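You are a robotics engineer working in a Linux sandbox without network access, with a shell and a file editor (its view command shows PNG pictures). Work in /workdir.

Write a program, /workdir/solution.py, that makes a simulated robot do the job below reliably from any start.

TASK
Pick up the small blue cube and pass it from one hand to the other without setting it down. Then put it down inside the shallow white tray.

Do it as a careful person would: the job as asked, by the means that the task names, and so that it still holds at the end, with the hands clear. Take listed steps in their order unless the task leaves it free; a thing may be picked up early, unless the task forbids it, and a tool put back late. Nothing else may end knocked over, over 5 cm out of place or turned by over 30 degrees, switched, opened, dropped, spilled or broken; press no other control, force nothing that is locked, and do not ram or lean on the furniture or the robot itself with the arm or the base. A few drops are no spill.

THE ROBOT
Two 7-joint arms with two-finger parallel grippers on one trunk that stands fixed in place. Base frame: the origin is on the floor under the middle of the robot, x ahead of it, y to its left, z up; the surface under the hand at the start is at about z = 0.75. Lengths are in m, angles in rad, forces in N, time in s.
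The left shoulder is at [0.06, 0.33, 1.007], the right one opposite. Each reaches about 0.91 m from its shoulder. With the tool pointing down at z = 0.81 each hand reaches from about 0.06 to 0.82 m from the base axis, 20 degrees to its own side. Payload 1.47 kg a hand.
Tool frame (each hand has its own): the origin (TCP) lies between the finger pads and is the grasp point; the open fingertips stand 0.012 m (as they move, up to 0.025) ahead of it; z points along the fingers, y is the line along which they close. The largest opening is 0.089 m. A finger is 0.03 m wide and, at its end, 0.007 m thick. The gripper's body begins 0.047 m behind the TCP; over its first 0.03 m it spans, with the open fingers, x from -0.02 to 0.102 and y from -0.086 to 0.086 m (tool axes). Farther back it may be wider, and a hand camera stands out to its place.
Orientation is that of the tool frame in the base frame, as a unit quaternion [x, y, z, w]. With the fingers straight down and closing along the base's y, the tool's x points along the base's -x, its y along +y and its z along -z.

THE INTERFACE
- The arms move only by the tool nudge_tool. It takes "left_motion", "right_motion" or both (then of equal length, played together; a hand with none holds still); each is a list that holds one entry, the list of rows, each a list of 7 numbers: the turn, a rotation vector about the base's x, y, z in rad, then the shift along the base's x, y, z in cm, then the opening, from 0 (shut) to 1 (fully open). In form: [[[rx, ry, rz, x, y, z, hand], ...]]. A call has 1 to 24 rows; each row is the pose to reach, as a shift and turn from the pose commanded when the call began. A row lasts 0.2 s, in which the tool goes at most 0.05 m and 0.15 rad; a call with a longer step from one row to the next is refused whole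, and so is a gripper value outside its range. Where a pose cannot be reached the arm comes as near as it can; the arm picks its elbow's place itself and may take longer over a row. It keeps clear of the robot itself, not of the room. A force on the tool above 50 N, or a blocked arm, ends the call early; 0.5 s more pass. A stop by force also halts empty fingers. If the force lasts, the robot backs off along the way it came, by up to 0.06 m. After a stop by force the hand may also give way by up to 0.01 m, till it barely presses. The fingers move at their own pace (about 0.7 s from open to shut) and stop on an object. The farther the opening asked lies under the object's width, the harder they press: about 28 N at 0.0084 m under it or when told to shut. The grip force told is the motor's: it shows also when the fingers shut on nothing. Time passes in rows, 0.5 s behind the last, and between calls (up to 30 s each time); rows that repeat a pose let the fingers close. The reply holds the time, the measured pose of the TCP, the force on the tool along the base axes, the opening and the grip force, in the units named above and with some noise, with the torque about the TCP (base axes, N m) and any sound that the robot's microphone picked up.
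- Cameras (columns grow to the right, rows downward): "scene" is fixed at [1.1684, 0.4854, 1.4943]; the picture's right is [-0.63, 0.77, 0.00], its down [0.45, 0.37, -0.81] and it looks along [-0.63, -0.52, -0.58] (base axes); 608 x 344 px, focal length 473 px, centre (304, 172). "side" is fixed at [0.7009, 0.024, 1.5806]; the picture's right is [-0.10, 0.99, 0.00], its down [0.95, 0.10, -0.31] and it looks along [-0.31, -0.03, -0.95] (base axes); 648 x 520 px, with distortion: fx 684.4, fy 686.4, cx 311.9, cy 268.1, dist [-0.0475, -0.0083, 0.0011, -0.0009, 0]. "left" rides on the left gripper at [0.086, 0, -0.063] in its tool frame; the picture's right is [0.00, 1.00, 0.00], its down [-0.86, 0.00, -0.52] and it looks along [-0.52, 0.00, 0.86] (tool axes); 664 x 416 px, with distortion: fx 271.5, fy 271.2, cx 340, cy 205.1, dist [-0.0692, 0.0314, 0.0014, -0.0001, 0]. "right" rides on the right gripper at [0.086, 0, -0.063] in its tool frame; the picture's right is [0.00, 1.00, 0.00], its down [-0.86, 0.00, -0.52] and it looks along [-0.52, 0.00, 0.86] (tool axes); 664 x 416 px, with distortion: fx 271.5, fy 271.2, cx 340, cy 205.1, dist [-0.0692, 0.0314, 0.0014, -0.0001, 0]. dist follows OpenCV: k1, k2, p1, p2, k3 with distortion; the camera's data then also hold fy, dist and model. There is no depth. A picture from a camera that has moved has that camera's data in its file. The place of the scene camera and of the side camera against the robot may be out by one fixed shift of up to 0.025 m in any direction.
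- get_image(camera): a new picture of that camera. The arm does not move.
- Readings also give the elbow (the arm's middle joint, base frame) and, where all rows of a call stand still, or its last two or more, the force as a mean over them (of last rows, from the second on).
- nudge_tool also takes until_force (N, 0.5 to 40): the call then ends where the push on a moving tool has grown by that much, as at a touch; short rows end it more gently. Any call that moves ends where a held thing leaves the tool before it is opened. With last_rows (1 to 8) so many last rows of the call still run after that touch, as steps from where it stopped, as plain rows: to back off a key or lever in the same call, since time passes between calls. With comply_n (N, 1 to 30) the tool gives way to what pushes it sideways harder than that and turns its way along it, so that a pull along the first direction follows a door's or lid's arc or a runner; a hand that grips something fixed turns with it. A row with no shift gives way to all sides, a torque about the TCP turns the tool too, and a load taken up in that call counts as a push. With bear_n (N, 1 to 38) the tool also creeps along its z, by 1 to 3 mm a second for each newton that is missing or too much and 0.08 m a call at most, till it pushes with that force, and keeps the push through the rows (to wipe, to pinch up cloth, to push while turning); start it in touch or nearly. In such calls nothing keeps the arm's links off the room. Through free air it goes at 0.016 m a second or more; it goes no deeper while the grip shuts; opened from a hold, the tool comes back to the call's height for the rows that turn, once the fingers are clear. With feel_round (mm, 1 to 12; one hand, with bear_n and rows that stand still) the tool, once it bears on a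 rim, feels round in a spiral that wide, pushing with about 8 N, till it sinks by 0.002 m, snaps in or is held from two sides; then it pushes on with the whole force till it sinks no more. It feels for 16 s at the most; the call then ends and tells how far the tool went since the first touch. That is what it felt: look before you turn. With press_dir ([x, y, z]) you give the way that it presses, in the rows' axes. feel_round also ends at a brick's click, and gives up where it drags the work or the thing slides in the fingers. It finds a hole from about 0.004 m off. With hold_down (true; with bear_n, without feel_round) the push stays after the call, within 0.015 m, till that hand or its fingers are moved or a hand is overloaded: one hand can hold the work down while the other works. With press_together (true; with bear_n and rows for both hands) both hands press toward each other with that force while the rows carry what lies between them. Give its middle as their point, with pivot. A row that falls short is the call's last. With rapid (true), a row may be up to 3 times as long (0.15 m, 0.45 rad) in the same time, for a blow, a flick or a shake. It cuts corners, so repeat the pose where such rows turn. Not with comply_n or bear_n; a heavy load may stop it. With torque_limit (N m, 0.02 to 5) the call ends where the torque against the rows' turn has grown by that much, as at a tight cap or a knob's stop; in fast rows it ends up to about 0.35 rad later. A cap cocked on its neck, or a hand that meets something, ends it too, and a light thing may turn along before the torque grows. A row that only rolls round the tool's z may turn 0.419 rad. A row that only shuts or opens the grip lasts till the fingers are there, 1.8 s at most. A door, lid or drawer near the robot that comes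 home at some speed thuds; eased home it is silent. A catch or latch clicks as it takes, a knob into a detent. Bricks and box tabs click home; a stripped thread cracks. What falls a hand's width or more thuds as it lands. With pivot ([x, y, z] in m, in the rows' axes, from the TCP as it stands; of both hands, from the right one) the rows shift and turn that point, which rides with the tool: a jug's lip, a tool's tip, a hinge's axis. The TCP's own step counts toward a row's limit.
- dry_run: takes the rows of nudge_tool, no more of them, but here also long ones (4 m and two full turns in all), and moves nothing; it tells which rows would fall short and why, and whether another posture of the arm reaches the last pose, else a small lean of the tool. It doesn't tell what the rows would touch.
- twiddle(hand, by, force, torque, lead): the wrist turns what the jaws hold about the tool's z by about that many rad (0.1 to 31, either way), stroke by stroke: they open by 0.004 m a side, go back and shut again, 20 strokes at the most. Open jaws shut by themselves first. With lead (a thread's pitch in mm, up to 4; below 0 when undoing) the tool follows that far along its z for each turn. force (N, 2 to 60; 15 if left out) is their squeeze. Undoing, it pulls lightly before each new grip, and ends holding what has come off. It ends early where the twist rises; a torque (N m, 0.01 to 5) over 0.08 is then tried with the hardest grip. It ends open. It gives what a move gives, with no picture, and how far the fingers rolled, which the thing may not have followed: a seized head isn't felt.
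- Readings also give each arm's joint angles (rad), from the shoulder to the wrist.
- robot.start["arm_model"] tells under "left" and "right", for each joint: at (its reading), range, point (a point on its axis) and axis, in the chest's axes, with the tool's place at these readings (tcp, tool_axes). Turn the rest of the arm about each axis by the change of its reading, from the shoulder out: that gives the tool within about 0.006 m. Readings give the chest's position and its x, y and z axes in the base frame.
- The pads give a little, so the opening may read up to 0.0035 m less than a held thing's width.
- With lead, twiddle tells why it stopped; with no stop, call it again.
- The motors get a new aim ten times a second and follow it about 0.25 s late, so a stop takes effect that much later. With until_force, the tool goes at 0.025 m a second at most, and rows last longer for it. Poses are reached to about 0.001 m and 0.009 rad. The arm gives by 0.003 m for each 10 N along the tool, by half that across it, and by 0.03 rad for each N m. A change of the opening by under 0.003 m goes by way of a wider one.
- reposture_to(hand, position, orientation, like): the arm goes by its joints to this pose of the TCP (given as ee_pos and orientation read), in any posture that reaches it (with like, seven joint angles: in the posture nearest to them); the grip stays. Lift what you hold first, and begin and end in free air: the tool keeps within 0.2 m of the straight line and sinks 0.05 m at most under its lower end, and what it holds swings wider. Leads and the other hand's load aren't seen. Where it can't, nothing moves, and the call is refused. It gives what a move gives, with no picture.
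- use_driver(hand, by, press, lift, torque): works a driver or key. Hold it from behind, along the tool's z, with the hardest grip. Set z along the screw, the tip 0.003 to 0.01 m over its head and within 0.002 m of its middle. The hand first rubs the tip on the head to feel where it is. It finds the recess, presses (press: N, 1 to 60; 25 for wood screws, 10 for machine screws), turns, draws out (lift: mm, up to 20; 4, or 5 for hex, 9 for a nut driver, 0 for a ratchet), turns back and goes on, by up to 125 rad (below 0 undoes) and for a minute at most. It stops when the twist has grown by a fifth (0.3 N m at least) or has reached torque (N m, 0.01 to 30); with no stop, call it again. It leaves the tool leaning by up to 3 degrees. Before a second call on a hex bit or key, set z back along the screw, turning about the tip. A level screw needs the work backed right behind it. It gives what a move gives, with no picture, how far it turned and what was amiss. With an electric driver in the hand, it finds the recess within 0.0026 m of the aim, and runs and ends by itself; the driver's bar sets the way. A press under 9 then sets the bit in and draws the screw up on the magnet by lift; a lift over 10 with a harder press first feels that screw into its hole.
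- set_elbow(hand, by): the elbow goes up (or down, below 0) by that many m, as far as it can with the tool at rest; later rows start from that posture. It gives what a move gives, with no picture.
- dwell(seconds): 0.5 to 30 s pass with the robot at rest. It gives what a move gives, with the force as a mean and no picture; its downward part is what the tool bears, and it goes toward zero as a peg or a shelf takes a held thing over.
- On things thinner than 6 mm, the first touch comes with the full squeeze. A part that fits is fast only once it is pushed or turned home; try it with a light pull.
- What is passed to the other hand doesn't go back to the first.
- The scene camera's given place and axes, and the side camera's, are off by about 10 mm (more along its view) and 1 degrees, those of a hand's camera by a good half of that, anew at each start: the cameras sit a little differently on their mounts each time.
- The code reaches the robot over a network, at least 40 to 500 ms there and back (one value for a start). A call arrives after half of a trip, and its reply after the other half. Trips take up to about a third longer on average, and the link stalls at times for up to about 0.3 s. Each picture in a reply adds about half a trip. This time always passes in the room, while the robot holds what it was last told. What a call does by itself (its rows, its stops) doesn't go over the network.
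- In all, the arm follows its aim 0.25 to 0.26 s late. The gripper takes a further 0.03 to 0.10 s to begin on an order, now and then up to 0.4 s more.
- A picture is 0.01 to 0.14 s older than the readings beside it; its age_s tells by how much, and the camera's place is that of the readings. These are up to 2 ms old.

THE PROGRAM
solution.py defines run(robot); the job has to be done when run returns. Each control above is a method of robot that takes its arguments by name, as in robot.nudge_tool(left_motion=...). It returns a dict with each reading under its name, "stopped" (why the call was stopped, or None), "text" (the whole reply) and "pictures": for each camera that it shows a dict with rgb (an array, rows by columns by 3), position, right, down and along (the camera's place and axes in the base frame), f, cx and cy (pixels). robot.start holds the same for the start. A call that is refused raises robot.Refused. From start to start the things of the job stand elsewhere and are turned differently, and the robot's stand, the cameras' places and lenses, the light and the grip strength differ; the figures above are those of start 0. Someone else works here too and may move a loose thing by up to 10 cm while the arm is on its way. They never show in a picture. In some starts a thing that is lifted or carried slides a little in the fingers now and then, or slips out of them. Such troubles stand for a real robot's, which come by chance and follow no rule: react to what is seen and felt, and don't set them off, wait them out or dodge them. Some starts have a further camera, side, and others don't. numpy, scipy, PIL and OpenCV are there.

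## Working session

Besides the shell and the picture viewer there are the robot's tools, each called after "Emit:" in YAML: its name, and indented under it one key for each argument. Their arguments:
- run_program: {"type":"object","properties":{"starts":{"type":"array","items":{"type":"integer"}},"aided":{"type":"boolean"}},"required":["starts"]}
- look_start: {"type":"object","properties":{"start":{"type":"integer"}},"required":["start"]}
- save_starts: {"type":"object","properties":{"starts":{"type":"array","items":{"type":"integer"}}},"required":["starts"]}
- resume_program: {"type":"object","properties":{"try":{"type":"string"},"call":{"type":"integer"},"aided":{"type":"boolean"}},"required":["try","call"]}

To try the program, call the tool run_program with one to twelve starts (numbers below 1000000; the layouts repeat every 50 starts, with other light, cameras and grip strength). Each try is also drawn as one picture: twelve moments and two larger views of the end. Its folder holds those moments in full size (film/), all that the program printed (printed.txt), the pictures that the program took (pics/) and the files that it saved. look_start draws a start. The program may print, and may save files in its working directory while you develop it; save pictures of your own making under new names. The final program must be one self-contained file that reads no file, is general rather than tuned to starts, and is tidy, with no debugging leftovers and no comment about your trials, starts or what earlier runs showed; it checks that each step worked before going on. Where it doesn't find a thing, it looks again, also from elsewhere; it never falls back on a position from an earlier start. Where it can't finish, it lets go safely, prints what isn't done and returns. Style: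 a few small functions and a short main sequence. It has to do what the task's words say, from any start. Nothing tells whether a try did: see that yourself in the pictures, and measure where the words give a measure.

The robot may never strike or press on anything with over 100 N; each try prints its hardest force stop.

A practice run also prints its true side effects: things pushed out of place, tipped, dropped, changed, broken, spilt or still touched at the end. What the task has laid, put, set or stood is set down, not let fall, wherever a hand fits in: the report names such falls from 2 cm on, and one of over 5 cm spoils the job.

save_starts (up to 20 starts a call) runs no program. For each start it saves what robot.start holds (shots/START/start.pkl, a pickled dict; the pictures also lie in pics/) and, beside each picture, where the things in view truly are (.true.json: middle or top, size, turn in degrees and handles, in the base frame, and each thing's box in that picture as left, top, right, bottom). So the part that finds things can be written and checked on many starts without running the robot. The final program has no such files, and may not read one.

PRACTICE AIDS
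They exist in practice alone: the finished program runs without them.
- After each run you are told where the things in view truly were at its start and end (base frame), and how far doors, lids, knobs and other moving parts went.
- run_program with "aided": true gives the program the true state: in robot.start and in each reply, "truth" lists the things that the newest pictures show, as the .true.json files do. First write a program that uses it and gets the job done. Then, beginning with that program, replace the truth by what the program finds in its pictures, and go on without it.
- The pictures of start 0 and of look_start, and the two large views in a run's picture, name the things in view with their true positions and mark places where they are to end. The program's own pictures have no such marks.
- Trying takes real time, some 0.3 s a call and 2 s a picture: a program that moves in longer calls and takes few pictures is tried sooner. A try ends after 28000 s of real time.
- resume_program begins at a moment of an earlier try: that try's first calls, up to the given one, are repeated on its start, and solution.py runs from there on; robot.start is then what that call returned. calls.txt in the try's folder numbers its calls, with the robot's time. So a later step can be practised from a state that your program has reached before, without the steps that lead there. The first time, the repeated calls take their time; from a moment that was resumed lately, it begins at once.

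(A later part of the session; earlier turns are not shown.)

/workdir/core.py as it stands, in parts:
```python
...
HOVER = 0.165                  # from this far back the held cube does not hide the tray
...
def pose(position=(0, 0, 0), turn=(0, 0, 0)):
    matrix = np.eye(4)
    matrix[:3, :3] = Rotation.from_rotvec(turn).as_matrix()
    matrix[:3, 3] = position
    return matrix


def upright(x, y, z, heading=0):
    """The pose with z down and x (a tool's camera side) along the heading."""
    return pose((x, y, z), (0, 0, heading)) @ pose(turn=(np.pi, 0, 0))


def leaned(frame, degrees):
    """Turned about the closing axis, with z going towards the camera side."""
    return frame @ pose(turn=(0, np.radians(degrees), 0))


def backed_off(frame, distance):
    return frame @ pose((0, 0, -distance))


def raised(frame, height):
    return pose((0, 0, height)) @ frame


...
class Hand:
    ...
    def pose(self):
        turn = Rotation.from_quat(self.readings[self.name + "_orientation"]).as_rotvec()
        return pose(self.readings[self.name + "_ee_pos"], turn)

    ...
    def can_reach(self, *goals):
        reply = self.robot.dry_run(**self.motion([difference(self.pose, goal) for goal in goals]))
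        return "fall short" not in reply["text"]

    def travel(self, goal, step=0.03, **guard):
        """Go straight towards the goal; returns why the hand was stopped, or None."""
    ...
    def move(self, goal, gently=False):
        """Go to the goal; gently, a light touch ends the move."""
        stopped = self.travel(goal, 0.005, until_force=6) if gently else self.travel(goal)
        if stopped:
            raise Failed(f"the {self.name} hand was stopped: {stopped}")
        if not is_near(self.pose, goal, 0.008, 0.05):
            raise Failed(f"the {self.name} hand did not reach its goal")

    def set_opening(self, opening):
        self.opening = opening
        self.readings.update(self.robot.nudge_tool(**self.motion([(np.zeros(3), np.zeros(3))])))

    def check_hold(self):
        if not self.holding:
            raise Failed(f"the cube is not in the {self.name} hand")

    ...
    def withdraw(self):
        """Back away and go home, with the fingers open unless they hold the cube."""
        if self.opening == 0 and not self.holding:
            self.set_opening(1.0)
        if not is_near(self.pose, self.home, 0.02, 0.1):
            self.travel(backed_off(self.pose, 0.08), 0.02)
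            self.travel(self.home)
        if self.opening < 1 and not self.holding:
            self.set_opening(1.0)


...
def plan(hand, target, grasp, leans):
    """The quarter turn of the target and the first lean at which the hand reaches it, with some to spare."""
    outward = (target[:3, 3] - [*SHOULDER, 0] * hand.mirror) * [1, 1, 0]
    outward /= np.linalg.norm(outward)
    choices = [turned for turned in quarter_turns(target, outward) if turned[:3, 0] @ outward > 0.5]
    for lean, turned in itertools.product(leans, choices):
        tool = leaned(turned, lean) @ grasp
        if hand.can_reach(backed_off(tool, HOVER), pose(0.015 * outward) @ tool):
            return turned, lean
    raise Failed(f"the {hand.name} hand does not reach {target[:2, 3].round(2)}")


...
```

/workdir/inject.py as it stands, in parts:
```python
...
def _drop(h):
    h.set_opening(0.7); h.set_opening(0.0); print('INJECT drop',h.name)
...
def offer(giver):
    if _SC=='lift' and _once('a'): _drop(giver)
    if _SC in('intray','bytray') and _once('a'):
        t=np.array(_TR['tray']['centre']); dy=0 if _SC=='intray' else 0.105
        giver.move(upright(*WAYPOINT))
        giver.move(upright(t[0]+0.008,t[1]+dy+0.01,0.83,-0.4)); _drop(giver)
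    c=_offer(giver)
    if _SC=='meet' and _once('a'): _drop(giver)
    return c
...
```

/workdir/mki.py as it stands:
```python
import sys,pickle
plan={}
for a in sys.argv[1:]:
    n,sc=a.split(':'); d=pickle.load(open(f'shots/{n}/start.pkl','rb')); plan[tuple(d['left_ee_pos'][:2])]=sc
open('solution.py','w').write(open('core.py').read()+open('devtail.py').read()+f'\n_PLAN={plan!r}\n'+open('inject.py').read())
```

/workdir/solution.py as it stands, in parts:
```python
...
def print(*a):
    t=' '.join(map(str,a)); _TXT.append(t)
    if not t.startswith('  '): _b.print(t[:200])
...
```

Emit:
run_program:
  starts: [22,23,24,25,26,27,28]
  aided: true

```text
start 22: the program ran to its end; ended at 119 s after 68 calls; force stops 0; side effects: none; picture: runs/008_start22/film.png
truly, at the start (base frame, m): small blue cube middle [0.692, 0.081, 0.772], turned 179.0 degrees; cube tray top [0.62, -0.09, 0.752], turned -94.0 degrees; cube tray middle [0.62, -0.09, 0.76], turned -90.0 degrees; mini screwdriver middle [0.711, 0.231, 0.756], turned -106.0 degrees; near silicone mat middle [0.718, 0.213, 0.752], turned -88.0 degrees; white ribbon connector middle [0.646, 0.433, 0.753], turned -85.0 degrees
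truly, at the end (base frame, m): small blue cube middle [0.618, -0.091, 0.774], turned 12.0 degrees; cube tray top [0.62, -0.09, 0.752], turned -94.0 degrees; cube tray middle [0.62, -0.09, 0.76], turned -90.0 degrees; white ribbon connector middle [0.646, 0.433, 0.753], turned -85.0 degrees; four-way jumper plug middle [0.795, 0.03, 0.751], turned -121.0 degrees; jumper pin middle [0.823, 0.011, 0.751], turned -86.0 degrees; jumper pin middle [0.816, 0.026, 0.751], turned -101.0 degrees; white jumper ribbon middle [0.648, 0.508, 0.771]; mini screwdriver middle [0.711, 0.231, 0.756], turned -106.0 degrees; near silicone mat middle [0.718, 0.213, 0.752], turned -88.0 degrees; purple jumper ribbon middle [0.676, 0.522, 0.774]; purple ribbon connector middle [0.716, 0.493, 0.753], turned -8.0 degrees; navy ribbon plug middle [0.653, 0.561, 0.768], turned -89.0 degrees; white ribbon plug middle [0.671, 0.559, 0.768], turned -89.0 degrees; wired breadboard middle [0.691, 0.538, 0.756], turned -89.0 degrees; short capacitor middle [0.692, 0.552, 0.768], turned -89.0 degrees
truly, parts that move: parts scale tare button slides from 0 (shut) to 2 (open) mm: -0 at the start, -0 to -0 on the way, -0 at the end
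scenario lift
INJECT drop left
pass_cube: the cube is not in the left hand
Done: the cube was passed and stands in the tray.
cpu 7.9

start 23: the program ran to its end; ended at 59 s after 41 calls; force stops 0; side effects: none; picture: runs/008_start23/film.png
truly, at the start (base frame, m): small blue cube middle [0.655, 0.17, 0.772], turned -92.0 degrees; cube tray top [0.62, -0.09, 0.752], turned -94.0 degrees; cube tray middle [0.62, -0.09, 0.76], turned -90.0 degrees; mini screwdriver middle [0.711, 0.231, 0.756], turned -106.0 degrees; near silicone mat middle [0.718, 0.213, 0.752], turned -88.0 degrees; white ribbon connector middle [0.646, 0.433, 0.753], turned -85.0 degrees
truly, at the end (base frame, m): small blue cube middle [0.621, -0.094, 0.774], turned 1.0 degrees; cube tray top [0.62, -0.09, 0.752], turned -94.0 degrees; cube tray middle [0.62, -0.09, 0.76], turned -90.0 degrees; white ribbon connector middle [0.646, 0.433, 0.753], turned -85.0 degrees; four-way jumper plug middle [0.795, 0.03, 0.751], turned -121.0 degrees; white jumper ribbon middle [0.648, 0.508, 0.771]; mini screwdriver middle [0.711, 0.231, 0.756], turned -106.0 degrees; jumper pin middle [0.823, 0.011, 0.751], turned -86.0 degrees; jumper pin middle [0.816, 0.026, 0.751], turned -101.0 degrees; near silicone mat middle [0.718, 0.213, 0.752], turned -88.0 degrees; purple jumper ribbon middle [0.676, 0.522, 0.774]; purple ribbon connector middle [0.716, 0.493, 0.753], turned -8.0 degrees; wired breadboard middle [0.691, 0.538, 0.756], turned -89.0 degrees; green craft mat middle [0.722, 0.514, 0.751], turned -89.0 degrees; rainbow jumper ribbon middle [0.746, 0.516, 0.778]; violet jumper ribbon middle [0.744, 0.544, 0.784]
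truly, parts that move: parts scale tare button slides from 0 (shut) to 2 (open) mm: -0 at the start, -0 to -0 on the way, -0 at the end
scenario meet
INJECT drop left
Done: the cube was passed and stands in the tray.
cpu 5.7

start 24: the program ran to its end; ended at 111 s after 61 calls; force stops 0; side effects: none; picture: runs/008_start24/film.png
truly, at the start (base frame, m): small blue cube middle [0.71, 0.277, 0.773], turned -76.0 degrees; cube tray top [0.57, -0.14, 0.752], turned -94.0 degrees; cube tray middle [0.57, -0.14, 0.76], turned -90.0 degrees; navy ribbon plug middle [0.603, 0.511, 0.768], turned -89.0 degrees; laptop space key middle [0.587, 0.792, 0.768], slid to -0.0 (shut 0.0, open 0.001); laptop altgr key middle [0.616, 0.734, 0.768], slid to -0.0 (shut 0.0, open 0.001); laptop left key middle [0.624, 0.717, 0.768], slid to -0.0 (shut 0.0, open 0.001); laptop down key middle [0.632, 0.701, 0.768], slid to -0.0 (shut 0.0, open 0.001); laptop alt key middle [0.558, 0.85, 0.768], slid to -0.0 (shut 0.0, open 0.001); laptop right key middle [0.64, 0.684, 0.768], slid to -0.0 (shut 0.0, open 0.001); laptop fn key middle [0.55, 0.867, 0.768], slid to -0.0 (shut 0.0, open 0.001); white ribbon plug middle [0.621, 0.509, 0.768], turned -89.0 degrees; white jumper ribbon middle [0.598, 0.458, 0.771]; laptop m key middle [0.616, 0.775, 0.768], slid to -0.0 (shut 0.0, open 0.001); laptop n key middle [0.607, 0.792, 0.768], slid to -0.0 (shut 0.0, open 0.001); laptop comma key middle [0.624, 0.759, 0.768], slid to -0.0 (shut 0.0, open 0.001)
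truly, at the end (base frame, m): small blue cube middle [0.57, -0.139, 0.774], turned 91.0 degrees; cube tray top [0.57, -0.14, 0.752], turned -94.0 degrees; cube tray middle [0.57, -0.14, 0.76], turned -90.0 degrees; white ribbon connector middle [0.596, 0.383, 0.753], turned -85.0 degrees; white jumper ribbon middle [0.598, 0.458, 0.771]; purple jumper ribbon middle [0.626, 0.472, 0.774]; purple ribbon connector middle [0.666, 0.443, 0.753], turned -8.0 degrees; wired breadboard middle [0.641, 0.488, 0.756], turned -89.0 degrees; rainbow jumper ribbon middle [0.696, 0.466, 0.778]; short capacitor middle [0.642, 0.502, 0.768], turned -89.0 degrees; green craft mat middle [0.672, 0.464, 0.751], turned -89.0 degrees; navy jumper ribbon middle [0.68, 0.509, 0.792]; medium capacitor middle [0.652, 0.51, 0.769], turned -89.0 degrees; mini screwdriver middle [0.661, 0.181, 0.756], turned -106.0 degrees; violet jumper ribbon middle [0.693, 0.494, 0.784]; tall capacitor middle [0.679, 0.504, 0.774], turned -89.0 degrees
truly, parts that move: laptop space key slides from 0 (shut) to 1 (open) mm: -0 at the start, -0 to -0 on the way, -0 at the end; laptop altgr key slides from 0 (shut) to 1 (open) mm: -0 at the start, -0 to -0 on the way, -0 at the end; laptop left key slides from 0 (shut) to 1 (open) mm: -0 at the start, -0 to -0 on the way, -0 at the end; laptop down key slides from 0 (shut) to 1 (open) mm: -0 at the start, -0 to -0 on the way, -0 at the end; laptop alt key slides from 0 (shut) to 1 (open) mm: -0 at the start, -0 to -0 on the way, -0 at the end; laptop right key slides from 0 (shut) to 1 (open) mm: -0 at the start, -0 to -0 on the way, -0 at the end; laptop fn key slides from 0 (shut) to 1 (open) mm: -0 at the start, -0 to -0 on the way, -0 at the end; laptop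 m key slides from 0 (shut) to 1 (open) mm: -0 at the start, -0 to -0 on the way, -0 at the end
scenario taker
INJECT drop right
Done: the cube was passed and stands in the tray.
cpu 5.2

start 25: the program ran to its end; ended at 82 s after 61 calls; force stops 0; side effects: blue cube was dropped, not set down; small blue cube was let fall 13 cm into its place; picture: runs/008_start25/film.png
truly, at the start (base frame, m): small blue cube middle [0.778, 0.128, 0.773], turned -144.0 degrees; cube tray top [0.62, -0.19, 0.752], turned -94.0 degrees; laptop space key middle [0.637, 0.742, 0.768], slid to -0.0 (shut 0.0, open 0.001); laptop alt key middle [0.608, 0.8, 0.768], slid to -0.0 (shut 0.0, open 0.001); laptop fn key middle [0.6, 0.817, 0.768], slid to -0.0 (shut 0.0, open 0.001); laptop altgr key middle [0.666, 0.684, 0.768], slid to -0.0 (shut 0.0, open 0.001); laptop b key middle [0.649, 0.759, 0.768], slid to -0.0 (shut 0.0, open 0.001); laptop v key middle [0.641, 0.775, 0.768], slid to -0.0 (shut 0.0, open 0.001); laptop n key middle [0.657, 0.742, 0.768], slid to -0.0 (shut 0.0, open 0.001); laptop c key middle [0.633, 0.792, 0.768], slid to -0.0 (shut 0.0, open 0.001); laptop ctrl key middle [0.587, 0.841, 0.768], slid to -0.0 (shut 0.0, open 0.001); laptop m key middle [0.666, 0.725, 0.768], slid to -0.0 (shut 0.0, open 0.001); laptop left key middle [0.674, 0.667, 0.768], slid to -0.0 (shut 0.0, open 0.001); laptop x key middle [0.624, 0.808, 0.768], slid to -0.0 (shut 0.0, open 0.001); laptop comma key middle [0.674, 0.709, 0.768], slid to -0.0 (shut 0.0, open 0.001); laptop z key middle [0.616, 0.825, 0.768], slid to -0.0 (shut 0.0, open 0.001)
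truly, at the end (base frame, m): small blue cube middle [0.617, -0.188, 0.774], turned 1.0 degrees; cube tray top [0.62, -0.189, 0.752], turned -94.0 degrees; cube tray middle [0.62, -0.189, 0.76], turned -90.0 degrees; white ribbon connector middle [0.646, 0.333, 0.753], turned -85.0 degrees; white jumper ribbon middle [0.648, 0.408, 0.771]; purple jumper ribbon middle [0.676, 0.422, 0.774]; wired breadboard middle [0.691, 0.438, 0.756], turned -89.0 degrees; purple ribbon connector middle [0.716, 0.393, 0.753], turned -8.0 degrees; four-way jumper plug middle [0.795, -0.07, 0.751], turned -121.0 degrees; medium capacitor middle [0.702, 0.46, 0.769], turned -89.0 degrees; grey jumper wire middle [0.714, 0.478, 0.792]; navy jumper ribbon middle [0.73, 0.459, 0.792]; green craft mat middle [0.722, 0.414, 0.751], turned -89.0 degrees; rainbow jumper ribbon middle [0.746, 0.416, 0.778]; tall capacitor middle [0.729, 0.454, 0.774], turned -89.0 degrees; violet jumper ribbon middle [0.743, 0.444, 0.784]
truly, parts that move: laptop space key slides from 0 (shut) to 1 (open) mm: -0 at the start, -0 to -0 on the way, -0 at the end; laptop alt key slides from 0 (shut) to 1 (open) mm: -0 at the start, -0 to -0 on the way, -0 at the end; laptop fn key slides from 0 (shut) to 1 (open) mm: -0 at the start, -0 to -0 on the way, -0 at the end; laptop altgr key slides from 0 (shut) to 1 (open) mm: -0 at the start, -0 to -0 on the way, -0 at the end; laptop b key slides from 0 (shut) to 1 (open) mm: -0 at the start, -0 to -0 on the way, -0 at the end; laptop v key slides from 0 (shut) to 1 (open) mm: -0 at the start, -0 to -0 on the way, -0 at the end; laptop n key slides from 0 (shut) to 1 (open) mm: -0 at the start, -0 to -0 on the way, -0 at the end; laptop c key slides from 0 (shut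) to 1 (open) mm: -0 at the start, -0 to -0 on the way, -0 at the end
scenario hover
INJECT drop right
put_in_tray: the cube is not in the right hand
Done: the cube was passed and stands in the tray.
cpu 7.4

start 26: the program ran to its end; ended at 80 s after 50 calls; force stops 0; side effects: none; picture: runs/008_start26/film.png
truly, at the start (base frame, m): small blue cube middle [0.637, 0.276, 0.772], turned 31.0 degrees; cube tray top [0.62, -0.14, 0.752], turned -94.0 degrees; cube tray middle [0.62, -0.14, 0.76], turned -90.0 degrees; white ribbon connector middle [0.646, 0.384, 0.753], turned -85.0 degrees
truly, at the end (base frame, m): small blue cube middle [0.618, -0.142, 0.774], turned -91.0 degrees; cube tray top [0.62, -0.14, 0.752], turned -94.0 degrees; cube tray middle [0.62, -0.14, 0.76], turned -90.0 degrees; white ribbon connector middle [0.646, 0.384, 0.753], turned -85.0 degrees; white jumper ribbon middle [0.648, 0.459, 0.771]; purple jumper ribbon middle [0.676, 0.472, 0.774]; four-way jumper plug middle [0.795, -0.02, 0.751], turned -121.0 degrees; purple ribbon connector middle [0.716, 0.443, 0.753], turned -8.0 degrees; wired breadboard middle [0.691, 0.488, 0.756], turned -89.0 degrees; short capacitor middle [0.692, 0.503, 0.768], turned -89.0 degrees; green craft mat middle [0.722, 0.464, 0.751], turned -89.0 degrees; rainbow jumper ribbon middle [0.746, 0.467, 0.778]; medium capacitor middle [0.702, 0.511, 0.769], turned -89.0 degrees; mini screwdriver middle [0.71, 0.181, 0.756], turned -106.0 degrees; navy jumper ribbon middle [0.73, 0.509, 0.792]; grey jumper wire middle [0.714, 0.528, 0.792]
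truly, parts that move: parts scale tare button slides from 0 (shut) to 2 (open) mm: -0 at the start, -0 to -0 on the way, -0 at the end
scenario intray
pass_cube: the left hand did not reach its goal
pass_cube: the left hand did not reach its goal
Done: the cube was passed and stands in the tray.
cpu 5.0

start 27: the program ran to its end; ended at 67 s after 47 calls; force stops 0; side effects: none; picture: runs/008_start27/film.png
truly, at the start (base frame, m): small blue cube middle [0.801, 0.103, 0.772], turned 121.0 degrees; cube tray top [0.67, -0.09, 0.752], turned -94.0 degrees; cube tray middle [0.67, -0.09, 0.76], turned -90.0 degrees; mini screwdriver middle [0.761, 0.231, 0.756], turned -106.0 degrees; near silicone mat middle [0.768, 0.213, 0.752], turned -88.0 degrees
truly, at the end (base frame, m): small blue cube middle [0.666, -0.089, 0.774], turned 90.0 degrees; cube tray top [0.67, -0.09, 0.752], turned -94.0 degrees; cube tray middle [0.67, -0.09, 0.76], turned -90.0 degrees; four-way jumper plug middle [0.845, 0.03, 0.751], turned -121.0 degrees; jumper pin middle [0.873, 0.011, 0.751], turned -86.0 degrees; jumper pin middle [0.866, 0.026, 0.751], turned -101.0 degrees; white jumper ribbon middle [0.698, 0.508, 0.771]; mini screwdriver middle [0.761, 0.231, 0.756], turned -106.0 degrees; purple jumper ribbon middle [0.726, 0.522, 0.774]; near silicone mat middle [0.768, 0.213, 0.752], turned -88.0 degrees; white jumper wire middle [0.921, 0.079, 0.753]; spare ribbon cable middle [0.915, 0.088, 0.753]; wired breadboard middle [0.741, 0.538, 0.756], turned -89.0 degrees; black jumper wire middle [0.923, 0.08, 0.753]; small cube middle [0.88, -0.325, 0.77], turned -82.0 degrees; green craft mat middle [0.772, 0.514, 0.751], turned -89.0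 degrees
truly, parts that move: parts scale tare button slides from 0 (shut) to 2 (open) mm: -0 at the start, -0 to -0 on the way, -0 at the end
scenario moved
Done: the cube was passed and stands in the tray.
cpu 7.4

start 28: the program ran to its end; ended at 72 s after 47 calls; force stops 0; side effects: none; picture: runs/008_start28/film.png
truly, at the start (base frame, m): small blue cube middle [0.732, 0.123, 0.772], turned -111.0 degrees; cube tray top [0.62, -0.09, 0.752], turned -94.0 degrees; cube tray middle [0.62, -0.09, 0.76], turned -90.0 degrees; mini screwdriver middle [0.711, 0.231, 0.756], turned -106.0 degrees; near silicone mat middle [0.718, 0.213, 0.752], turned -88.0 degrees; white ribbon connector middle [0.646, 0.433, 0.753], turned -85.0 degrees
truly, at the end (base frame, m): small blue cube middle [0.62, -0.093, 0.774], turned 0.0 degrees; cube tray top [0.62, -0.09, 0.752], turned -94.0 degrees; cube tray middle [0.62, -0.09, 0.76], turned -90.0 degrees; white ribbon connector middle [0.646, 0.433, 0.753], turned -85.0 degrees; four-way jumper plug middle [0.795, 0.03, 0.751], turned -121.0 degrees; white jumper ribbon middle [0.648, 0.508, 0.771]; jumper pin middle [0.823, 0.011, 0.751], turned -86.0 degrees; jumper pin middle [0.816, 0.026, 0.751], turned -101.0 degrees; mini screwdriver middle [0.711, 0.231, 0.756], turned -106.0 degrees; near silicone mat middle [0.718, 0.213, 0.752], turned -88.0 degrees; green craft mat middle [0.722, 0.514, 0.751], turned -89.0 degrees; rainbow jumper ribbon middle [0.746, 0.516, 0.778]; violet jumper ribbon middle [0.744, 0.544, 0.784]; white jumper wire middle [0.871, 0.079, 0.753]; small cube middle [0.83, -0.325, 0.77], turned -82.0 degrees; spare ribbon cable middle [0.865, 0.088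, 0.753]
truly, parts that move: parts scale tare button slides from 0 (shut) to 2 (open) mm: -0 at the start, -0 to -0 on the way, -0 at the end
scenario noside
Done: the cube was passed and stands in the tray.
cpu 6.4
```

```bash
cd /workdir && tail -n 42 runs/008_start25/trace.txt | cut -c1-135 | sed 's/F\[[^]]*\]//'; echo; sed -n 10,36p runs/008_start26/trace.txt | cut -c1-190| sed 's/F\[[^]]*\]//'
```

```text
   t31.6 nudge r [0.4612, -0.1258, 0.9203] w0.0888  q[0.6, 0.3, -0.6, 2.6, 1.8, 1.7, -2.7] 
   t32.8 nudge r [0.4823, -0.0478, 0.9194] w0.0888  q[0.7, 0.3, -0.6, 2.5, 2.0, 1.6, -2.7] 
   track cube [0.5    0.0166 0.9201] h72 ERR [-2.  -1.4  1.1] -31 tilt 91 right score 0.74
   t35.8 nudge r [0.496, 0.0038, 0.9204] w0.0888  q[0.8, 0.3, -0.5, 2.4, 2.2, 1.4, -2.7] 
   track cube [0.4997 0.0164 0.9201] h75 ERR [-2.3 -0.6  1.1] -28 tilt 91 right score 0.73
   t36.9 nudge r [0.4964, 0.0036, 0.9204] w0.0888  q[0.7, 0.4, -0.5, 2.4, 2.1, 1.5, -2.7] 
   t38.6 nudge r [0.4973, 0.0029, 0.9202] w0.0404  q[0.7, 0.4, -0.5, 2.4, 2.1, 1.5, -2.7] 
   t39.8 nudge l [0.4975, 0.0339, 0.9194] w0.0888  q[0.3, 0.3, -0.1, 2.4, 2.0, 1.4, -1.2] 
   t41.4 nudge l [0.4757, 0.1118, 0.9194] w0.0888  q[0.2, 0.3, -0.2, 2.5, 1.8, 1.5, -1.2] 
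   t44.8 nudge l [0.5416, 0.3304, 0.9409] w0.0888  q[0.1, -0.1, -0.1, 2.3, -0.0, 0.7, -0.0] 
   t48.9 nudge r [0.6187, -0.1885, 0.9502] w0.04  q[0.8, 0.5, -0.7, 1.6, 0.3, 1.2, 0.0] 
   fit tray [ 0.6192 -0.1903  0.76  ] h0 ERR [-0.8 -0.3  8. ] 4 tilt None right score 1.00
   t51.0 nudge r [0.6197, -0.1891, 0.9505] w0.0622  q[0.8, 0.5, -0.7, 1.6, 0.3, 1.2, 0.0] 
   t52.2 nudge r [0.6197, -0.1891, 0.9505] w0.0  q[0.8, 0.5, -0.7, 1.6, 0.3, 1.2, 0.0] 
INJECT drop right
put_in_tray: the cube is not in the right hand
   t53.6 nudge r [0.6197, -0.1891, 0.9505] w0.0887  q[0.8, 0.5, -0.7, 1.6, 0.3, 1.2, 0.0] 
   t55.2 nudge r [0.6181, -0.19, 1.0305] w0.0887  q[0.8, 0.4, -0.7, 1.4, 0.3, 1.4, 0.1] 
   t57.3 nudge r [0.5407, -0.3287, 0.9408] w0.0887  q[0.8, -0.1, -0.8, 2.3, -0.2, 0.7, 0.1] 
   t59.0 repos r [0.5397, -0.3298, 0.9398] w0.0887  q[0.0, -0.1, -0.0, 2.3, -0.0, 0.7, 0.0] 
   fit tray [ 0.6188 -0.1884  0.76  ] h0 ERR [-1.2  1.6  8. ] 4 tilt None right score 0.90
   fit cube [ 0.6184 -0.1387  0.772 ] h-1 ERR [-0.6  1.3 -2. ] 0 tilt 90 right score 1.00
   t62.3 nudge r [0.6191, -0.1413, 0.8749] w0.0887  q[0.2, 0.5, 0.1, 1.6, -0.1, 1.0, 0.4] 
   fit cube [ 0.6179 -0.1396  0.772 ] h-90 ERR [-1.1  0.4 -2. ] 1 tilt 90 right score 1.00
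   t66.5 nudge r [0.6176, -0.1373, 0.7943] w0.0887  q[0.2, 0.6, 0.1, 1.7, -0.1, 0.8, 0.4] 
   track cube [ 0.6177 -0.1399  0.772 ] h-0 ERR [-1.3  0.1 -2. ] 1 tilt 90 right score 1.00
   t68.1 nudge r [0.6177, -0.1377, 0.7945] w0.0401  q[0.2, 0.6, 0.1, 1.7, -0.1, 0.8, 0.4] 
   t69.3 nudge r [0.6174, -0.137, 0.8852] w0.0401  q[0.2, 0.5, 0.1, 1.6, -0.1, 1.0, 0.4] 
   t70.8 nudge r [0.618, -0.1891, 0.9584] w0.0401  q[0.2, 0.4, 0.1, 1.6, -0.0, 1.2, 0.3] 
   fit tray [ 0.6194 -0.1894  0.76  ] h-180 ERR [-0.6 -0.4  8. ] 4 tilt None right score 1.00
   fit tray [ 0.0569 -0.3297  0.76  ] h-76 ERR [-563.1 -140.7    8. ] 18 tilt None right score 0.52
   track cube [ 0.6196 -0.1891  0.9387] h0 ERR [ 0.6 -0.1  0.7] -1 tilt 90 right score 0.93
   t73.5 nudge r [0.6173, -0.1881, 0.8288] w0.0401  q[0.2, 0.5, 0.1, 1.8, -0.1, 0.9, 0.3] 
   track tray [ 0.6183 -0.1896  0.76  ] h-180 ERR [-1.7 -0.6  8. ] 4 tilt None right score 0.78
   t78.0 nudge r [0.617, -0.1874, 0.7976] w0.0401  q[0.2, 0.6, 0.1, 1.8, -0.1, 0.8, 0.3] stopped in row 18 (right hand
   t79.0 nudge r [0.6169, -0.1874, 0.7976] w0.062  q[0.2, 0.6, 0.1, 1.8, -0.1, 0.8, 0.3] 
   t80.4 nudge r [0.616, -0.1882, 0.9071] w0.062  q[0.2, 0.4, 0.1, 1.7, -0.0, 1.0, 0.3] 
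   t81.6 nudge r [0.6163, -0.188, 0.908] w0.0889  q[0.2, 0.4, 0.1, 1.7, -0.0, 1.0, 0.3] 
   fit cube [ 0.6166 -0.1875  0.772 ] h2 ERR [-0.4  0.5 -2. ] 1 tilt 90 right score 1.00
   fit tray [ 0.6194 -0.1894  0.76  ] h-180 ERR [-0.6 -0.4  8. ] 4 tilt None right score 1.00
Done: the cube was passed and stands in the tray.
cpu 7.4

   fit cube [0.6379 0.2759 0.772 ] h32 ERR [ 0.9 -0.1  0. ] 1 tilt 1 left score 0.93
   t16.9 nudge l [0.633, 0.2718, 0.7835] w0.0889  q[0.2, 0.5, -0.1, 2.1, -1.0, 0.3, 1.7] 
   track cube [0.6376 0.2759 0.772 ] h31 ERR [ 0.6 -0.1  0. ] 0 tilt 1 left score 0.95
   t18.5 nudge l [0.6328, 0.2716, 0.7836] w0.0406  q[0.2, 0.5, -0.1, 2.1, -1.0, 0.3, 1.7] 
   t19.7 nudge l [0.6158, 0.2611, 0.8676] w0.0406  q[0.2, 0.3, 0.0, 2.2, -0.8, 0.5, 1.4] 
   t21.8 nudge l [0.5589, 0.1602, 0.9211] w0.0406  q[0.0, 0.2, 0.3, 1.9, -0.1, 1.0, 0.4] 
   t24.9 nudge l [0.6254, -0.1171, 0.8335] w0.0406  q[0.6, 1.3, 0.3, 0.4, -0.3, 1.5, 0.3] 
pass_cube: the left hand did not reach its goal
   t25.7 repos r [0.5398, -0.33, 0.9397] w0.0887  q[0.1, -0.1, -0.1, 2.3, -0.0, 0.7, 0.0] 
   t26.8 nudge l [0.6232, -0.1155, 0.85] w0.0399  q[0.6, 1.3, 0.2, 0.3, -0.2, 1.5, 0.3] 
   t32.7 nudge l [0.6196, -0.074, 0.8599] w0.0399  q[0.6, 1.5, 0.1, -0.1, -0.2, 1.8, 0.3] stopped in row 16 (left hand): the arm was blocked; the commanded pose is now the 
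   t33.7 nudge l [0.6203, -0.0733, 0.8607] w0.0399  q[0.6, 1.5, 0.1, -0.1, -0.2, 1.8, 0.3] 
   t34.6 nudge l [0.6206, -0.0707, 0.8614] w0.0399  q[0.6, 1.5, 0.1, -0.1, -0.2, 1.8, 0.3] 
pass_cube: the left hand did not reach its goal
   t35.5 repos r [0.5397, -0.33, 0.9397] w0.0887  q[0.1, -0.1, -0.1, 2.3, -0.0, 0.7, 0.0] 
   t37.0 nudge l [0.6213, -0.0731, 0.9294] w0.0399  q[0.6, 1.1, 0.1, 0.5, -0.1, 1.6, 0.3] 
   t40.5 nudge l [0.5406, 0.33, 0.9418] w0.0399  q[0.2, -0.1, -0.2, 2.3, -0.0, 0.7, 0.0] 
   t41.6 repos l [0.5401, 0.3294, 0.9396] w0.0399  q[0.0, -0.1, -0.0, 2.3, -0.0, 0.7, 0.0] 
   t43.4 nudge l [0.5604, 0.1607, 0.9208] w0.0399  q[0.2, 0.2, 0.1, 1.9, -0.0, 1.0, 0.3] 
   t46.9 nudge l [0.4964, 0.0326, 0.9201] w0.0399  q[-0.1, 0.3, 0.3, 2.4, 2.0, 1.3, -1.2] 
   t50.5 nudge r [0.4609, -0.1256, 0.92] w0.0887  q[0.5, 0.3, -0.6, 2.6, 1.8, 1.6, -2.7] 
   t51.8 nudge r [0.4816, -0.0477, 0.9203] w0.0887  q[0.6, 0.3, -0.5, 2.5, 2.0, 1.5, -2.7] 
   track cube [0.5003 0.0147 0.92  ] h72 ERR [ 0.3 -2.3  0. ] -2 tilt 89 right score 0.75
   t55.2 nudge r [0.4964, 0.0016, 0.9197] w0.0887  q[0.7, 0.3, -0.4, 2.4, 2.2, 1.4, -2.7] 
   track cube [0.4999 0.0155 0.92  ] h75 ERR [-0.1 -0.5  0. ] 1 tilt 89 right score 0.75
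   t56.4 nudge r [0.4963, 0.0022, 0.9199] w0.0887  q[0.7, 0.3, -0.4, 2.4, 2.1, 1.4, -2.7] 
   t58.2 nudge r [0.4963, 0.0021, 0.9202] w0.0407  q[0.7, 0.3, -0.4, 2.4, 2.1, 1.4, -2.7] 
```

```bash
cd /workdir && sed -n '14,44p' runs/008_start22/trace.txt | cut -c1-125 | sed 's/F\[[^]]*\]//'; tail -n 16 runs/008_start22/trace.txt | cut -c1-125 | sed 's/F\[[^]]*\]//'; echo;  grep -A14 INJECT runs/008_start24/trace.txt | cut -c1-125| sed 's/F\[[^]]*\]//'
```

```text
   t19.8 nudge l [0.6296, 0.066, 0.8531] w0.0887  q[0.5, 0.4, -0.0, 2.0, -0.7, 0.3, 1.0] 
   fit cube [0.6928 0.0813 0.772 ] h-89 ERR [0.8 0.3 0. ] 2 tilt 2 left score 1.00
   t22.2 nudge l [0.6461, 0.079, 0.8532] w0.0887  q[0.4, 0.5, -0.0, 1.9, -0.7, 0.3, 1.0] 
   fit cube [0.6928 0.0817 0.772 ] h-92 ERR [0.8 0.7 0. ] -1 tilt 2 left score 1.00
   t27.1 nudge l [0.6875, 0.082, 0.7862] w0.0887  q[0.4, 0.7, -0.0, 1.8, -0.7, 0.2, 1.0] 
   track cube [0.6928 0.0818 0.772 ] h-1 ERR [0.8 0.8 0. ] 0 tilt 2 left score 1.00
   t30.6 nudge l [0.6866, 0.0814, 0.7858] w0.0399  q[0.4, 0.7, -0.1, 1.8, -0.7, 0.2, 1.0] 
   t32.1 nudge l [0.6662, 0.0834, 0.8699] w0.0399  q[0.4, 0.5, 0.0, 1.9, -0.6, 0.3, 0.9] 
   t33.5 nudge l [0.6669, 0.0822, 0.8713] w0.0619  q[0.4, 0.5, 0.0, 1.9, -0.6, 0.3, 0.9] 
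   t35.0 nudge l [0.6669, 0.0822, 0.8713] w0.0001  q[0.4, 0.5, 0.0, 1.9, -0.6, 0.3, 0.9] 
INJECT drop left
   t37.0 nudge l [0.5597, 0.1609, 0.9194] w0.0001  q[0.1, 0.2, 0.3, 1.9, -0.1, 1.0, 0.4] 
   t40.9 nudge l [0.4977, 0.0348, 0.9195] w0.0001  q[-0.3, 0.4, 0.5, 2.4, 1.9, 1.3, -1.2] 
pass_cube: the cube is not in the left hand
   t42.0 repos r [0.5397, -0.3301, 0.9402] w0.0889  q[0.1, -0.1, -0.1, 2.3, -0.0, 0.7, 0.0] 
   t43.8 nudge l [0.4978, 0.035, 0.9193] w0.0887  q[-0.3, 0.4, 0.5, 2.4, 1.9, 1.3, -1.2] 
   t45.5 nudge l [0.4767, 0.1117, 0.9213] w0.0887  q[-0.4, 0.3, 0.4, 2.5, 1.7, 1.4, -1.2] 
   t49.2 nudge l [0.5392, 0.331, 0.9376] w0.0887  q[-0.5, -0.1, 0.5, 2.3, 0.1, 0.7, -0.1] 
   t50.9 repos l [0.54, 0.3297, 0.94] w0.0887  q[-0.0, -0.1, 0.0, 2.3, 0.0, 0.7, 0.0] 
   fit cube [0.6987 0.0644 0.772 ] h-0 ERR [-13.3 -17.6   0. ] -1 tilt 90 side score 0.95
   t56.6 nudge l [0.6539, 0.0676, 0.8549] w0.0887  q[0.4, 0.5, 0.0, 1.9, -0.6, 0.4, 1.0] 
   fit cube [0.7129 0.0815 0.772 ] h0 ERR [ 0.9 -0.5  0. ] -1 tilt 90 left score 1.00
   t59.7 nudge l [0.6656, 0.081, 0.8527] w0.0887  q[0.4, 0.5, 0.0, 1.9, -0.6, 0.3, 1.0] 
   fit cube [0.7132 0.0818 0.772 ] h-1 ERR [ 1.2 -0.2  0. ] -2 tilt 90 left score 1.00
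   t64.7 nudge l [0.703, 0.0797, 0.783] w0.0887  q[0.4, 0.7, -0.0, 1.7, -0.7, 0.2, 1.0] 
   track cube [0.7132 0.0821 0.772 ] h-2 ERR [1.2 0.1 0. ] -3 tilt 90 left score 0.99
   t67.3 nudge l [0.703, 0.0796, 0.7833] w0.0404  q[0.4, 0.7, -0.0, 1.7, -0.7, 0.2, 0.9] 
   t68.8 nudge l [0.6793, 0.0819, 0.8662] w0.0404  q[0.3, 0.5, 0.1, 1.8, -0.6, 0.4, 0.9] 
   t71.1 nudge l [0.5645, 0.1557, 0.9201] w0.0404  q[0.1, 0.3, 0.3, 1.9, -0.1, 1.0, 0.4] 
   t74.8 nudge l [0.4927, 0.0353, 0.9205] w0.0399  q[-0.2, 0.3, 0.4, 2.4, 1.9, 1.3, -1.2] 
   t78.7 nudge r [0.46, -0.1236, 0.9193] w0.0889  q[0.5, 0.3, -0.6, 2.6, 1.8, 1.6, -2.8] 
   t95.5 nudge l [0.5405, 0.3283, 0.9394] w0.0888  q[-0.4, -0.1, 0.4, 2.3, 0.1, 0.7, -0.0] 
   t100.6 nudge r [0.6062, -0.1101, 0.9514] w0.04  q[0.9, 0.5, -0.6, 1.5, 0.3, 1.2, 0.2] 
   fit tray [ 0.6213 -0.0915  0.76  ] h-1 ERR [ 1.3 -1.5  8. ] 3 tilt None right score 1.00
   t103.5 nudge r [0.6226, -0.0905, 0.9535] w0.04  q[0.8, 0.6, -0.6, 1.4, 0.3, 1.3, 0.2] 
   fit tray [ 0.621  -0.0912  0.76  ] h179 ERR [ 1.  -1.2  8. ] 3 tilt None right score 1.00
   track cube [ 0.6188 -0.0905  0.9394] h-1 ERR [ 0.8 -0.5 -0.6] 8 tilt 90 right score 0.96
   t107.3 nudge r [0.6244, -0.0914, 0.8225] w0.04  q[0.8, 0.7, -0.5, 1.6, 0.4, 1.0, 0.2] 
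   track tray [ 0.6193 -0.0905  0.76  ] h179 ERR [-0.7 -0.5  8. ] 3 tilt None right score 0.77
   t113.1 nudge r [0.6225, -0.0907, 0.7884] w0.04  q[0.8, 0.8, -0.5, 1.6, 0.4, 0.9, 0.2] stopped in row 20 (
   t114.4 nudge r [0.6225, -0.0907, 0.7883] w0.0621  q[0.8, 0.8, -0.5, 1.6, 0.4, 0.9, 0.2] 
   t116.1 nudge r [0.6237, -0.0904, 0.8971] w0.0621  q[0.8, 0.6, -0.6, 1.5, 0.3, 1.1, 0.2] 
   t117.7 nudge r [0.6241, -0.0904, 0.8976] w0.0887  q[0.8, 0.6, -0.6, 1.5, 0.3, 1.1, 0.2] 
   fit cube [ 0.6184 -0.0911  0.772 ] h-2 ERR [ 0.4 -0.1 -2. ] -14 tilt 90 right score 1.00
   fit tray [ 0.6202 -0.0908  0.76  ] h-1 ERR [ 0.2 -0.8  8. ] 3 tilt None right score 1.00
Done: the cube was passed and stands in the tray.
cpu 7.9

INJECT drop right
   t64.1 nudge r [0.4941, 0.0064, 0.9214] w0.0887  q[0.7, 0.3, -0.4, 2.4, 2.1, 1.4, -2.7] 
   t65.9 nudge r [0.4732, -0.0704, 0.9219] w0.0887  q[0.6, 0.3, -0.5, 2.5, 1.9, 1.5, -2.7] 
   t70.0 nudge r [0.5406, -0.3304, 0.9385] w0.0887  q[0.0, -0.1, -0.0, 2.3, -0.0, 0.7, 0.0] 
   fit tray [ 0.5705 -0.1395  0.76  ] h0 ERR [0.5 0.5 8. ] 4 tilt None right score 0.94
   fit cube [0.5629 0.1323 0.772 ] h-17 ERR [ 6.9 18.3  0. ] -0 tilt 89 side score 0.94
   t77.4 nudge r [0.55, 0.0869, 0.8537] w0.0887  q[0.3, 0.5, 0.3, 1.9, 0.4, 0.4, -1.0] 
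   fit cube [0.5544 0.1156 0.772 ] h-17 ERR [-1.6  1.6  0. ] 0 tilt 89 right score 0.96
   t80.2 nudge r [0.5409, 0.0706, 0.8536] w0.0887  q[0.3, 0.5, 0.4, 2.0, 0.4, 0.3, -1.1] 
   fit cube [0.5543 0.1147 0.772 ] h-18 ERR [-1.7  0.7  0. ] -1 tilt 89 right score 0.98
   t85.3 nudge r [0.552, 0.1084, 0.7851] w0.0887  q[0.4, 0.7, 0.3, 1.8, 0.4, 0.2, -1.0] 
   track cube [0.5546 0.1153 0.772 ] h72 ERR [-1.4  1.3  0. ] -1 tilt 89 right score 0.98
   t88.7 nudge r [0.5515, 0.1085, 0.7854] w0.04  q[0.4, 0.7, 0.3, 1.8, 0.4, 0.2, -1.0] 
   t90.5 nudge r [0.5453, 0.0901, 0.8695] w0.04  q[0.4, 0.5, 0.3, 1.9, 0.4, 0.4, -1.0] 
   t94.3 nudge r [0.4818, -0.1409, 0.9279] w0.04  q[0.6, -0.2, -0.1, 2.6, -0.7, 0.4, 1.0] 
```

```bash
cd /workdir && python3 - <<'EOF'
s=open('core.py').read()
def rep(a,b):
    global s
    assert s.count(a)==1,a
    s=s.replace(a,b)
rep('''            self.travel(backed_off(self.pose, 0.08), 0.02)
''','''            if self.can_reach(backed_off(self.pose, 0.09)):
                self.travel(backed_off(self.pose, 0.08), 0.02)
''')
rep('''        tool = leaned(turned, lean) @ grasp
        if hand.can_reach(backed_off(tool, HOVER), pose(0.015 * outward) @ tool):
''','''        beyond = pose(0.015 * outward) @ leaned(turned, lean) @ grasp
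        if hand.can_reach(backed_off(beyond, HOVER), beyond):
''')
open('core.py','w').write(s)
s=open('inject.py').read()
rep("dy=0 if _SC=='intray' else 0.105","dy=0 if _SC=='intray' else 0.10")
rep("giver.move(upright(t[0]+0.008,t[1]+dy+0.01,0.83,-0.4)); _drop(giver)","g=leaned(upright(t[0]+0.005,t[1]+dy+0.01,0.79,-0.5),30); giver.move(backed_off(g,0.12)); giver.move(raised(g,0.035)); giver.move(raised(g,0.005)); giver.set_opening(0.7); giver.move(backed_off(g,0.12)); giver.set_opening(0.0); print('INJECT put'); giver.check_hold()")
open('inject.py','w').write(s)
EOF
python3 mki.py 30:intray 33:bytray 18:mirror 29:letgo; python3 -m py_compile solution.py
```

```text
(no output)
```

Emit:
run_program:
  starts: [30,33,18,29]
  aided: true

```text
start 30: the program ran to its end; ended at 105 s after 69 calls; force stops 0; side effects: none; picture: runs/009_start30/film.png
truly, at the start (base frame, m): small blue cube middle [0.612, 0.134, 0.772], turned 20.0 degrees; cube tray top [0.57, -0.09, 0.752], turned -94.0 degrees; cube tray middle [0.57, -0.09, 0.76], turned -90.0 degrees; mini screwdriver middle [0.661, 0.231, 0.756], turned -106.0 degrees; near silicone mat middle [0.668, 0.213, 0.752], turned -88.0 degrees; white ribbon connector middle [0.596, 0.433, 0.753], turned -85.0 degrees; white jumper ribbon middle [0.598, 0.508, 0.771]; purple jumper ribbon middle [0.626, 0.522, 0.774]; purple ribbon connector middle [0.666, 0.493, 0.753], turned -8.0 degrees; violet ribbon plug middle [0.61, 0.556, 0.768], turned -89.0 degrees; navy ribbon plug middle [0.603, 0.561, 0.768], turned -89.0 degrees; wired breadboard middle [0.641, 0.538, 0.756], turned -89.0 degrees; rainbow jumper ribbon middle [0.696, 0.516, 0.778]; green craft mat middle [0.672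, 0.514, 0.751], turned -89.0 degrees; short capacitor middle [0.642, 0.552, 0.768], turned -89.0 degrees; purple ribbon plug middle [0.635, 0.561, 0.768], turned -89.0 degrees
truly, at the end (base frame, m): small blue cube middle [0.571, -0.089, 0.774], turned -90.0 degrees; cube tray top [0.57, -0.09, 0.752], turned -94.0 degrees; cube tray middle [0.57, -0.09, 0.76], turned -90.0 degrees; white ribbon connector middle [0.596, 0.433, 0.753], turned -85.0 degrees; mini screwdriver middle [0.661, 0.231, 0.756], turned -106.0 degrees; white jumper ribbon middle [0.598, 0.508, 0.771]; four-way jumper plug middle [0.745, 0.03, 0.751], turned -121.0 degrees; near silicone mat middle [0.668, 0.213, 0.752], turned -88.0 degrees; purple jumper ribbon middle [0.626, 0.522, 0.774]; jumper pin middle [0.773, 0.011, 0.751], turned -86.0 degrees; jumper pin middle [0.766, 0.026, 0.751], turned -101.0 degrees; purple ribbon connector middle [0.666, 0.493, 0.753], turned -8.0 degrees; green craft mat middle [0.672, 0.514, 0.751], turned -89.0 degrees; wired breadboard middle [0.641, 0.538, 0.756], turned -89.0 degrees; white jumper wire middle [0.821, 0.079, 0.753]; spare ribbon cable middle [0.815, 0.088, 0.753]
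truly, parts that move: parts scale tare button slides from 0 (shut) to 2 (open) mm: -0 at the start, -0 to -0 on the way, -0 at the end
scenario intray
INJECT put
pass_cube: the cube is not in the left hand
Done: the cube was passed and stands in the tray.
cpu 6.5

start 33: the program ran to its end; ended at 100 s after 73 calls; force stops 0; side effects: none; picture: runs/009_start33/film.png
truly, at the start (base frame, m): small blue cube middle [0.719, 0.192, 0.773], turned -28.0 degrees; cube tray top [0.57, -0.09, 0.752], turned -94.0 degrees; cube tray middle [0.57, -0.09, 0.76], turned -90.0 degrees; mini screwdriver middle [0.661, 0.231, 0.756], turned -106.0 degrees; near silicone mat middle [0.668, 0.213, 0.752], turned -88.0 degrees; white ribbon connector middle [0.596, 0.433, 0.753], turned -85.0 degrees; white jumper ribbon middle [0.598, 0.508, 0.771]
truly, at the end (base frame, m): small blue cube middle [0.572, -0.087, 0.774], turned -90.0 degrees; cube tray top [0.572, -0.087, 0.752], turned -94.0 degrees; cube tray middle [0.572, -0.087, 0.76], turned -90.0 degrees; white ribbon connector middle [0.596, 0.433, 0.753], turned -85.0 degrees; mini screwdriver middle [0.661, 0.231, 0.756], turned -106.0 degrees; white jumper ribbon middle [0.598, 0.508, 0.771]; four-way jumper plug middle [0.745, 0.03, 0.751], turned -121.0 degrees; near silicone mat middle [0.668, 0.213, 0.752], turned -88.0 degrees; purple jumper ribbon middle [0.626, 0.522, 0.774]; jumper pin middle [0.773, 0.011, 0.751], turned -86.0 degrees; jumper pin middle [0.766, 0.026, 0.751], turned -101.0 degrees; purple ribbon connector middle [0.666, 0.493, 0.753], turned -8.0 degrees; green craft mat middle [0.672, 0.514, 0.751], turned -89.0 degrees; wired breadboard middle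 [0.641, 0.538, 0.756], turned -89.0 degrees; white jumper wire middle [0.821, 0.079, 0.753]; spare ribbon cable middle [0.815, 0.088, 0.753]
truly, parts that move: parts scale tare button slides from 0 (shut) to 2 (open) mm: -0 at the start, -0 to -0 on the way, -0 at the end
scenario bytray
INJECT put
pass_cube: the cube is not in the left hand
Done: the cube was passed and stands in the tray.
cpu 7.7

start 18: the program ran to its end; ended at 232 s after 200 calls; force stops 0; side effects: none; picture: runs/009_start18/film.png
truly, at the start (base frame, m): small blue cube middle [0.663, 0.114, 0.772], turned 17.0 degrees; cube tray top [0.57, -0.09, 0.752], turned -94.0 degrees; cube tray middle [0.57, -0.09, 0.76], turned -90.0 degrees; mini screwdriver middle [0.661, 0.231, 0.756], turned -106.0 degrees; near silicone mat middle [0.668, 0.213, 0.752], turned -88.0 degrees; white ribbon connector middle [0.596, 0.433, 0.753], turned -85.0 degrees; small cube middle [0.78, -0.325, 0.77], turned -82.0 degrees; white jumper ribbon middle [0.598, 0.508, 0.771]; purple jumper ribbon middle [0.626, 0.522, 0.774]; small cube middle [0.795, -0.395, 0.77], turned -104.0 degrees; four-way jumper plug middle [0.745, 0.03, 0.751], turned -121.0 degrees; purple ribbon connector middle [0.666, 0.493, 0.753], turned -8.0 degrees; rainbow jumper ribbon middle [0.696, 0.516, 0.778]; violet ribbon plug middle [0.61, 0.556, 0.768], turned -89.0 degrees; green craft mat middle [0.672, 0.514, 0.751], turned -89.0 degrees; navy ribbon plug middle [0.603, 0.561, 0.768], turned -89.0 degrees
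truly, at the end (base frame, m): small blue cube middle [0.544, 0.33, 0.77], turned 179.0 degrees; cube tray top [0.57, -0.09, 0.752], turned -94.0 degrees; white ribbon connector middle [0.596, 0.433, 0.753], turned -85.0 degrees; mini screwdriver middle [0.661, 0.231, 0.756], turned -106.0 degrees; white jumper ribbon middle [0.598, 0.508, 0.771]; near silicone mat middle [0.668, 0.213, 0.752], turned -88.0 degrees; purple jumper ribbon middle [0.626, 0.522, 0.774]; purple ribbon connector middle [0.666, 0.493, 0.753], turned -8.0 degrees; rainbow jumper ribbon middle [0.696, 0.516, 0.778]; green craft mat middle [0.672, 0.514, 0.751], turned -89.0 degrees; wired breadboard middle [0.641, 0.538, 0.756], turned -89.0 degrees; navy ribbon plug middle [0.603, 0.561, 0.768], turned -89.0 degrees; white ribbon plug middle [0.621, 0.559, 0.768], turned -89.0 degrees; short capacitor middle [0.642, 0.552, 0.768], turned -89.0 degrees; purple ribbon plug middle [0.635, 0.561, 0.768], turned -89.0 degrees; violet jumper ribbon middle [0.694, 0.544, 0.784]
truly, parts that move: parts scale tare button slides from 0 (shut) to 2 (open) mm: -0 at the start, -0 to -0 on the way, -0 at the end
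scenario mirror
put_in_tray: the tray is not where it was expected
put_in_tray: the tray does not stay in one place
put_in_tray: the tray does not stay in one place
put_in_tray: the tray does not stay in one place
put_in_tray: the left hand was stopped: stopped in row 10 (left hand): the held thing left the tool; the commanded pose is now the measured one
put_in_tray: the tray does not stay in one place
Not done: the cube was passed, but not put in the tray (put_in_tray did not work in 6 tries).
cpu 49.7

start 29: the program ran to its end; ended at 77 s after 43 calls; force stops 0; side effects: none; picture: runs/009_start29/film.png
truly, at the start (base frame, m): small blue cube middle [0.692, 0.262, 0.772], turned -150.0 degrees; cube tray top [0.67, -0.09, 0.752], turned -94.0 degrees; cube tray middle [0.67, -0.09, 0.76], turned -90.0 degrees
truly, at the end (base frame, m): small blue cube middle [0.54, -0.33, 0.77], turned 91.0 degrees; cube tray top [0.67, -0.09, 0.752], turned -94.0 degrees; white ribbon connector middle [0.696, 0.433, 0.753], turned -85.0 degrees; white jumper ribbon middle [0.698, 0.508, 0.771]; mini screwdriver middle [0.761, 0.231, 0.756], turned -106.0 degrees; cube tray middle [0.67, -0.09, 0.76], turned -90.0 degrees; purple jumper ribbon middle [0.726, 0.522, 0.774]; near silicone mat middle [0.768, 0.213, 0.752], turned -88.0 degrees; parts scale middle [0.725, -0.565, 0.759], turned -90.0 degrees; parts scale tare button middle [0.639, -0.62, 0.769], slid to -0.0 (shut 0.0, open 0.002); purple ribbon connector middle [0.766, 0.493, 0.753], turned -8.0 degrees; wired breadboard middle [0.741, 0.538, 0.756], turned -89.0 degrees; short capacitor middle [0.742, 0.552, 0.768], turned -89.0 degrees; green craft mat middle [0.772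, 0.514, 0.751], turned -89.0 degrees; rainbow jumper ribbon middle [0.796, 0.516, 0.778]; medium capacitor middle [0.752, 0.56, 0.769], turned -89.0 degrees
truly, parts that move: parts scale tare button slides from 0 (shut) to 2 (open) mm: -0 at the start, -0 to -0 on the way, -0 at the end
scenario letgo
put_in_tray: injected
put_in_tray: injected
put_in_tray: injected
put_in_tray: injected
put_in_tray: injected
put_in_tray: injected
Not done: the cube was passed, but not put in the tray (put_in_tray did not work in 6 tries).
cpu 4.0
```

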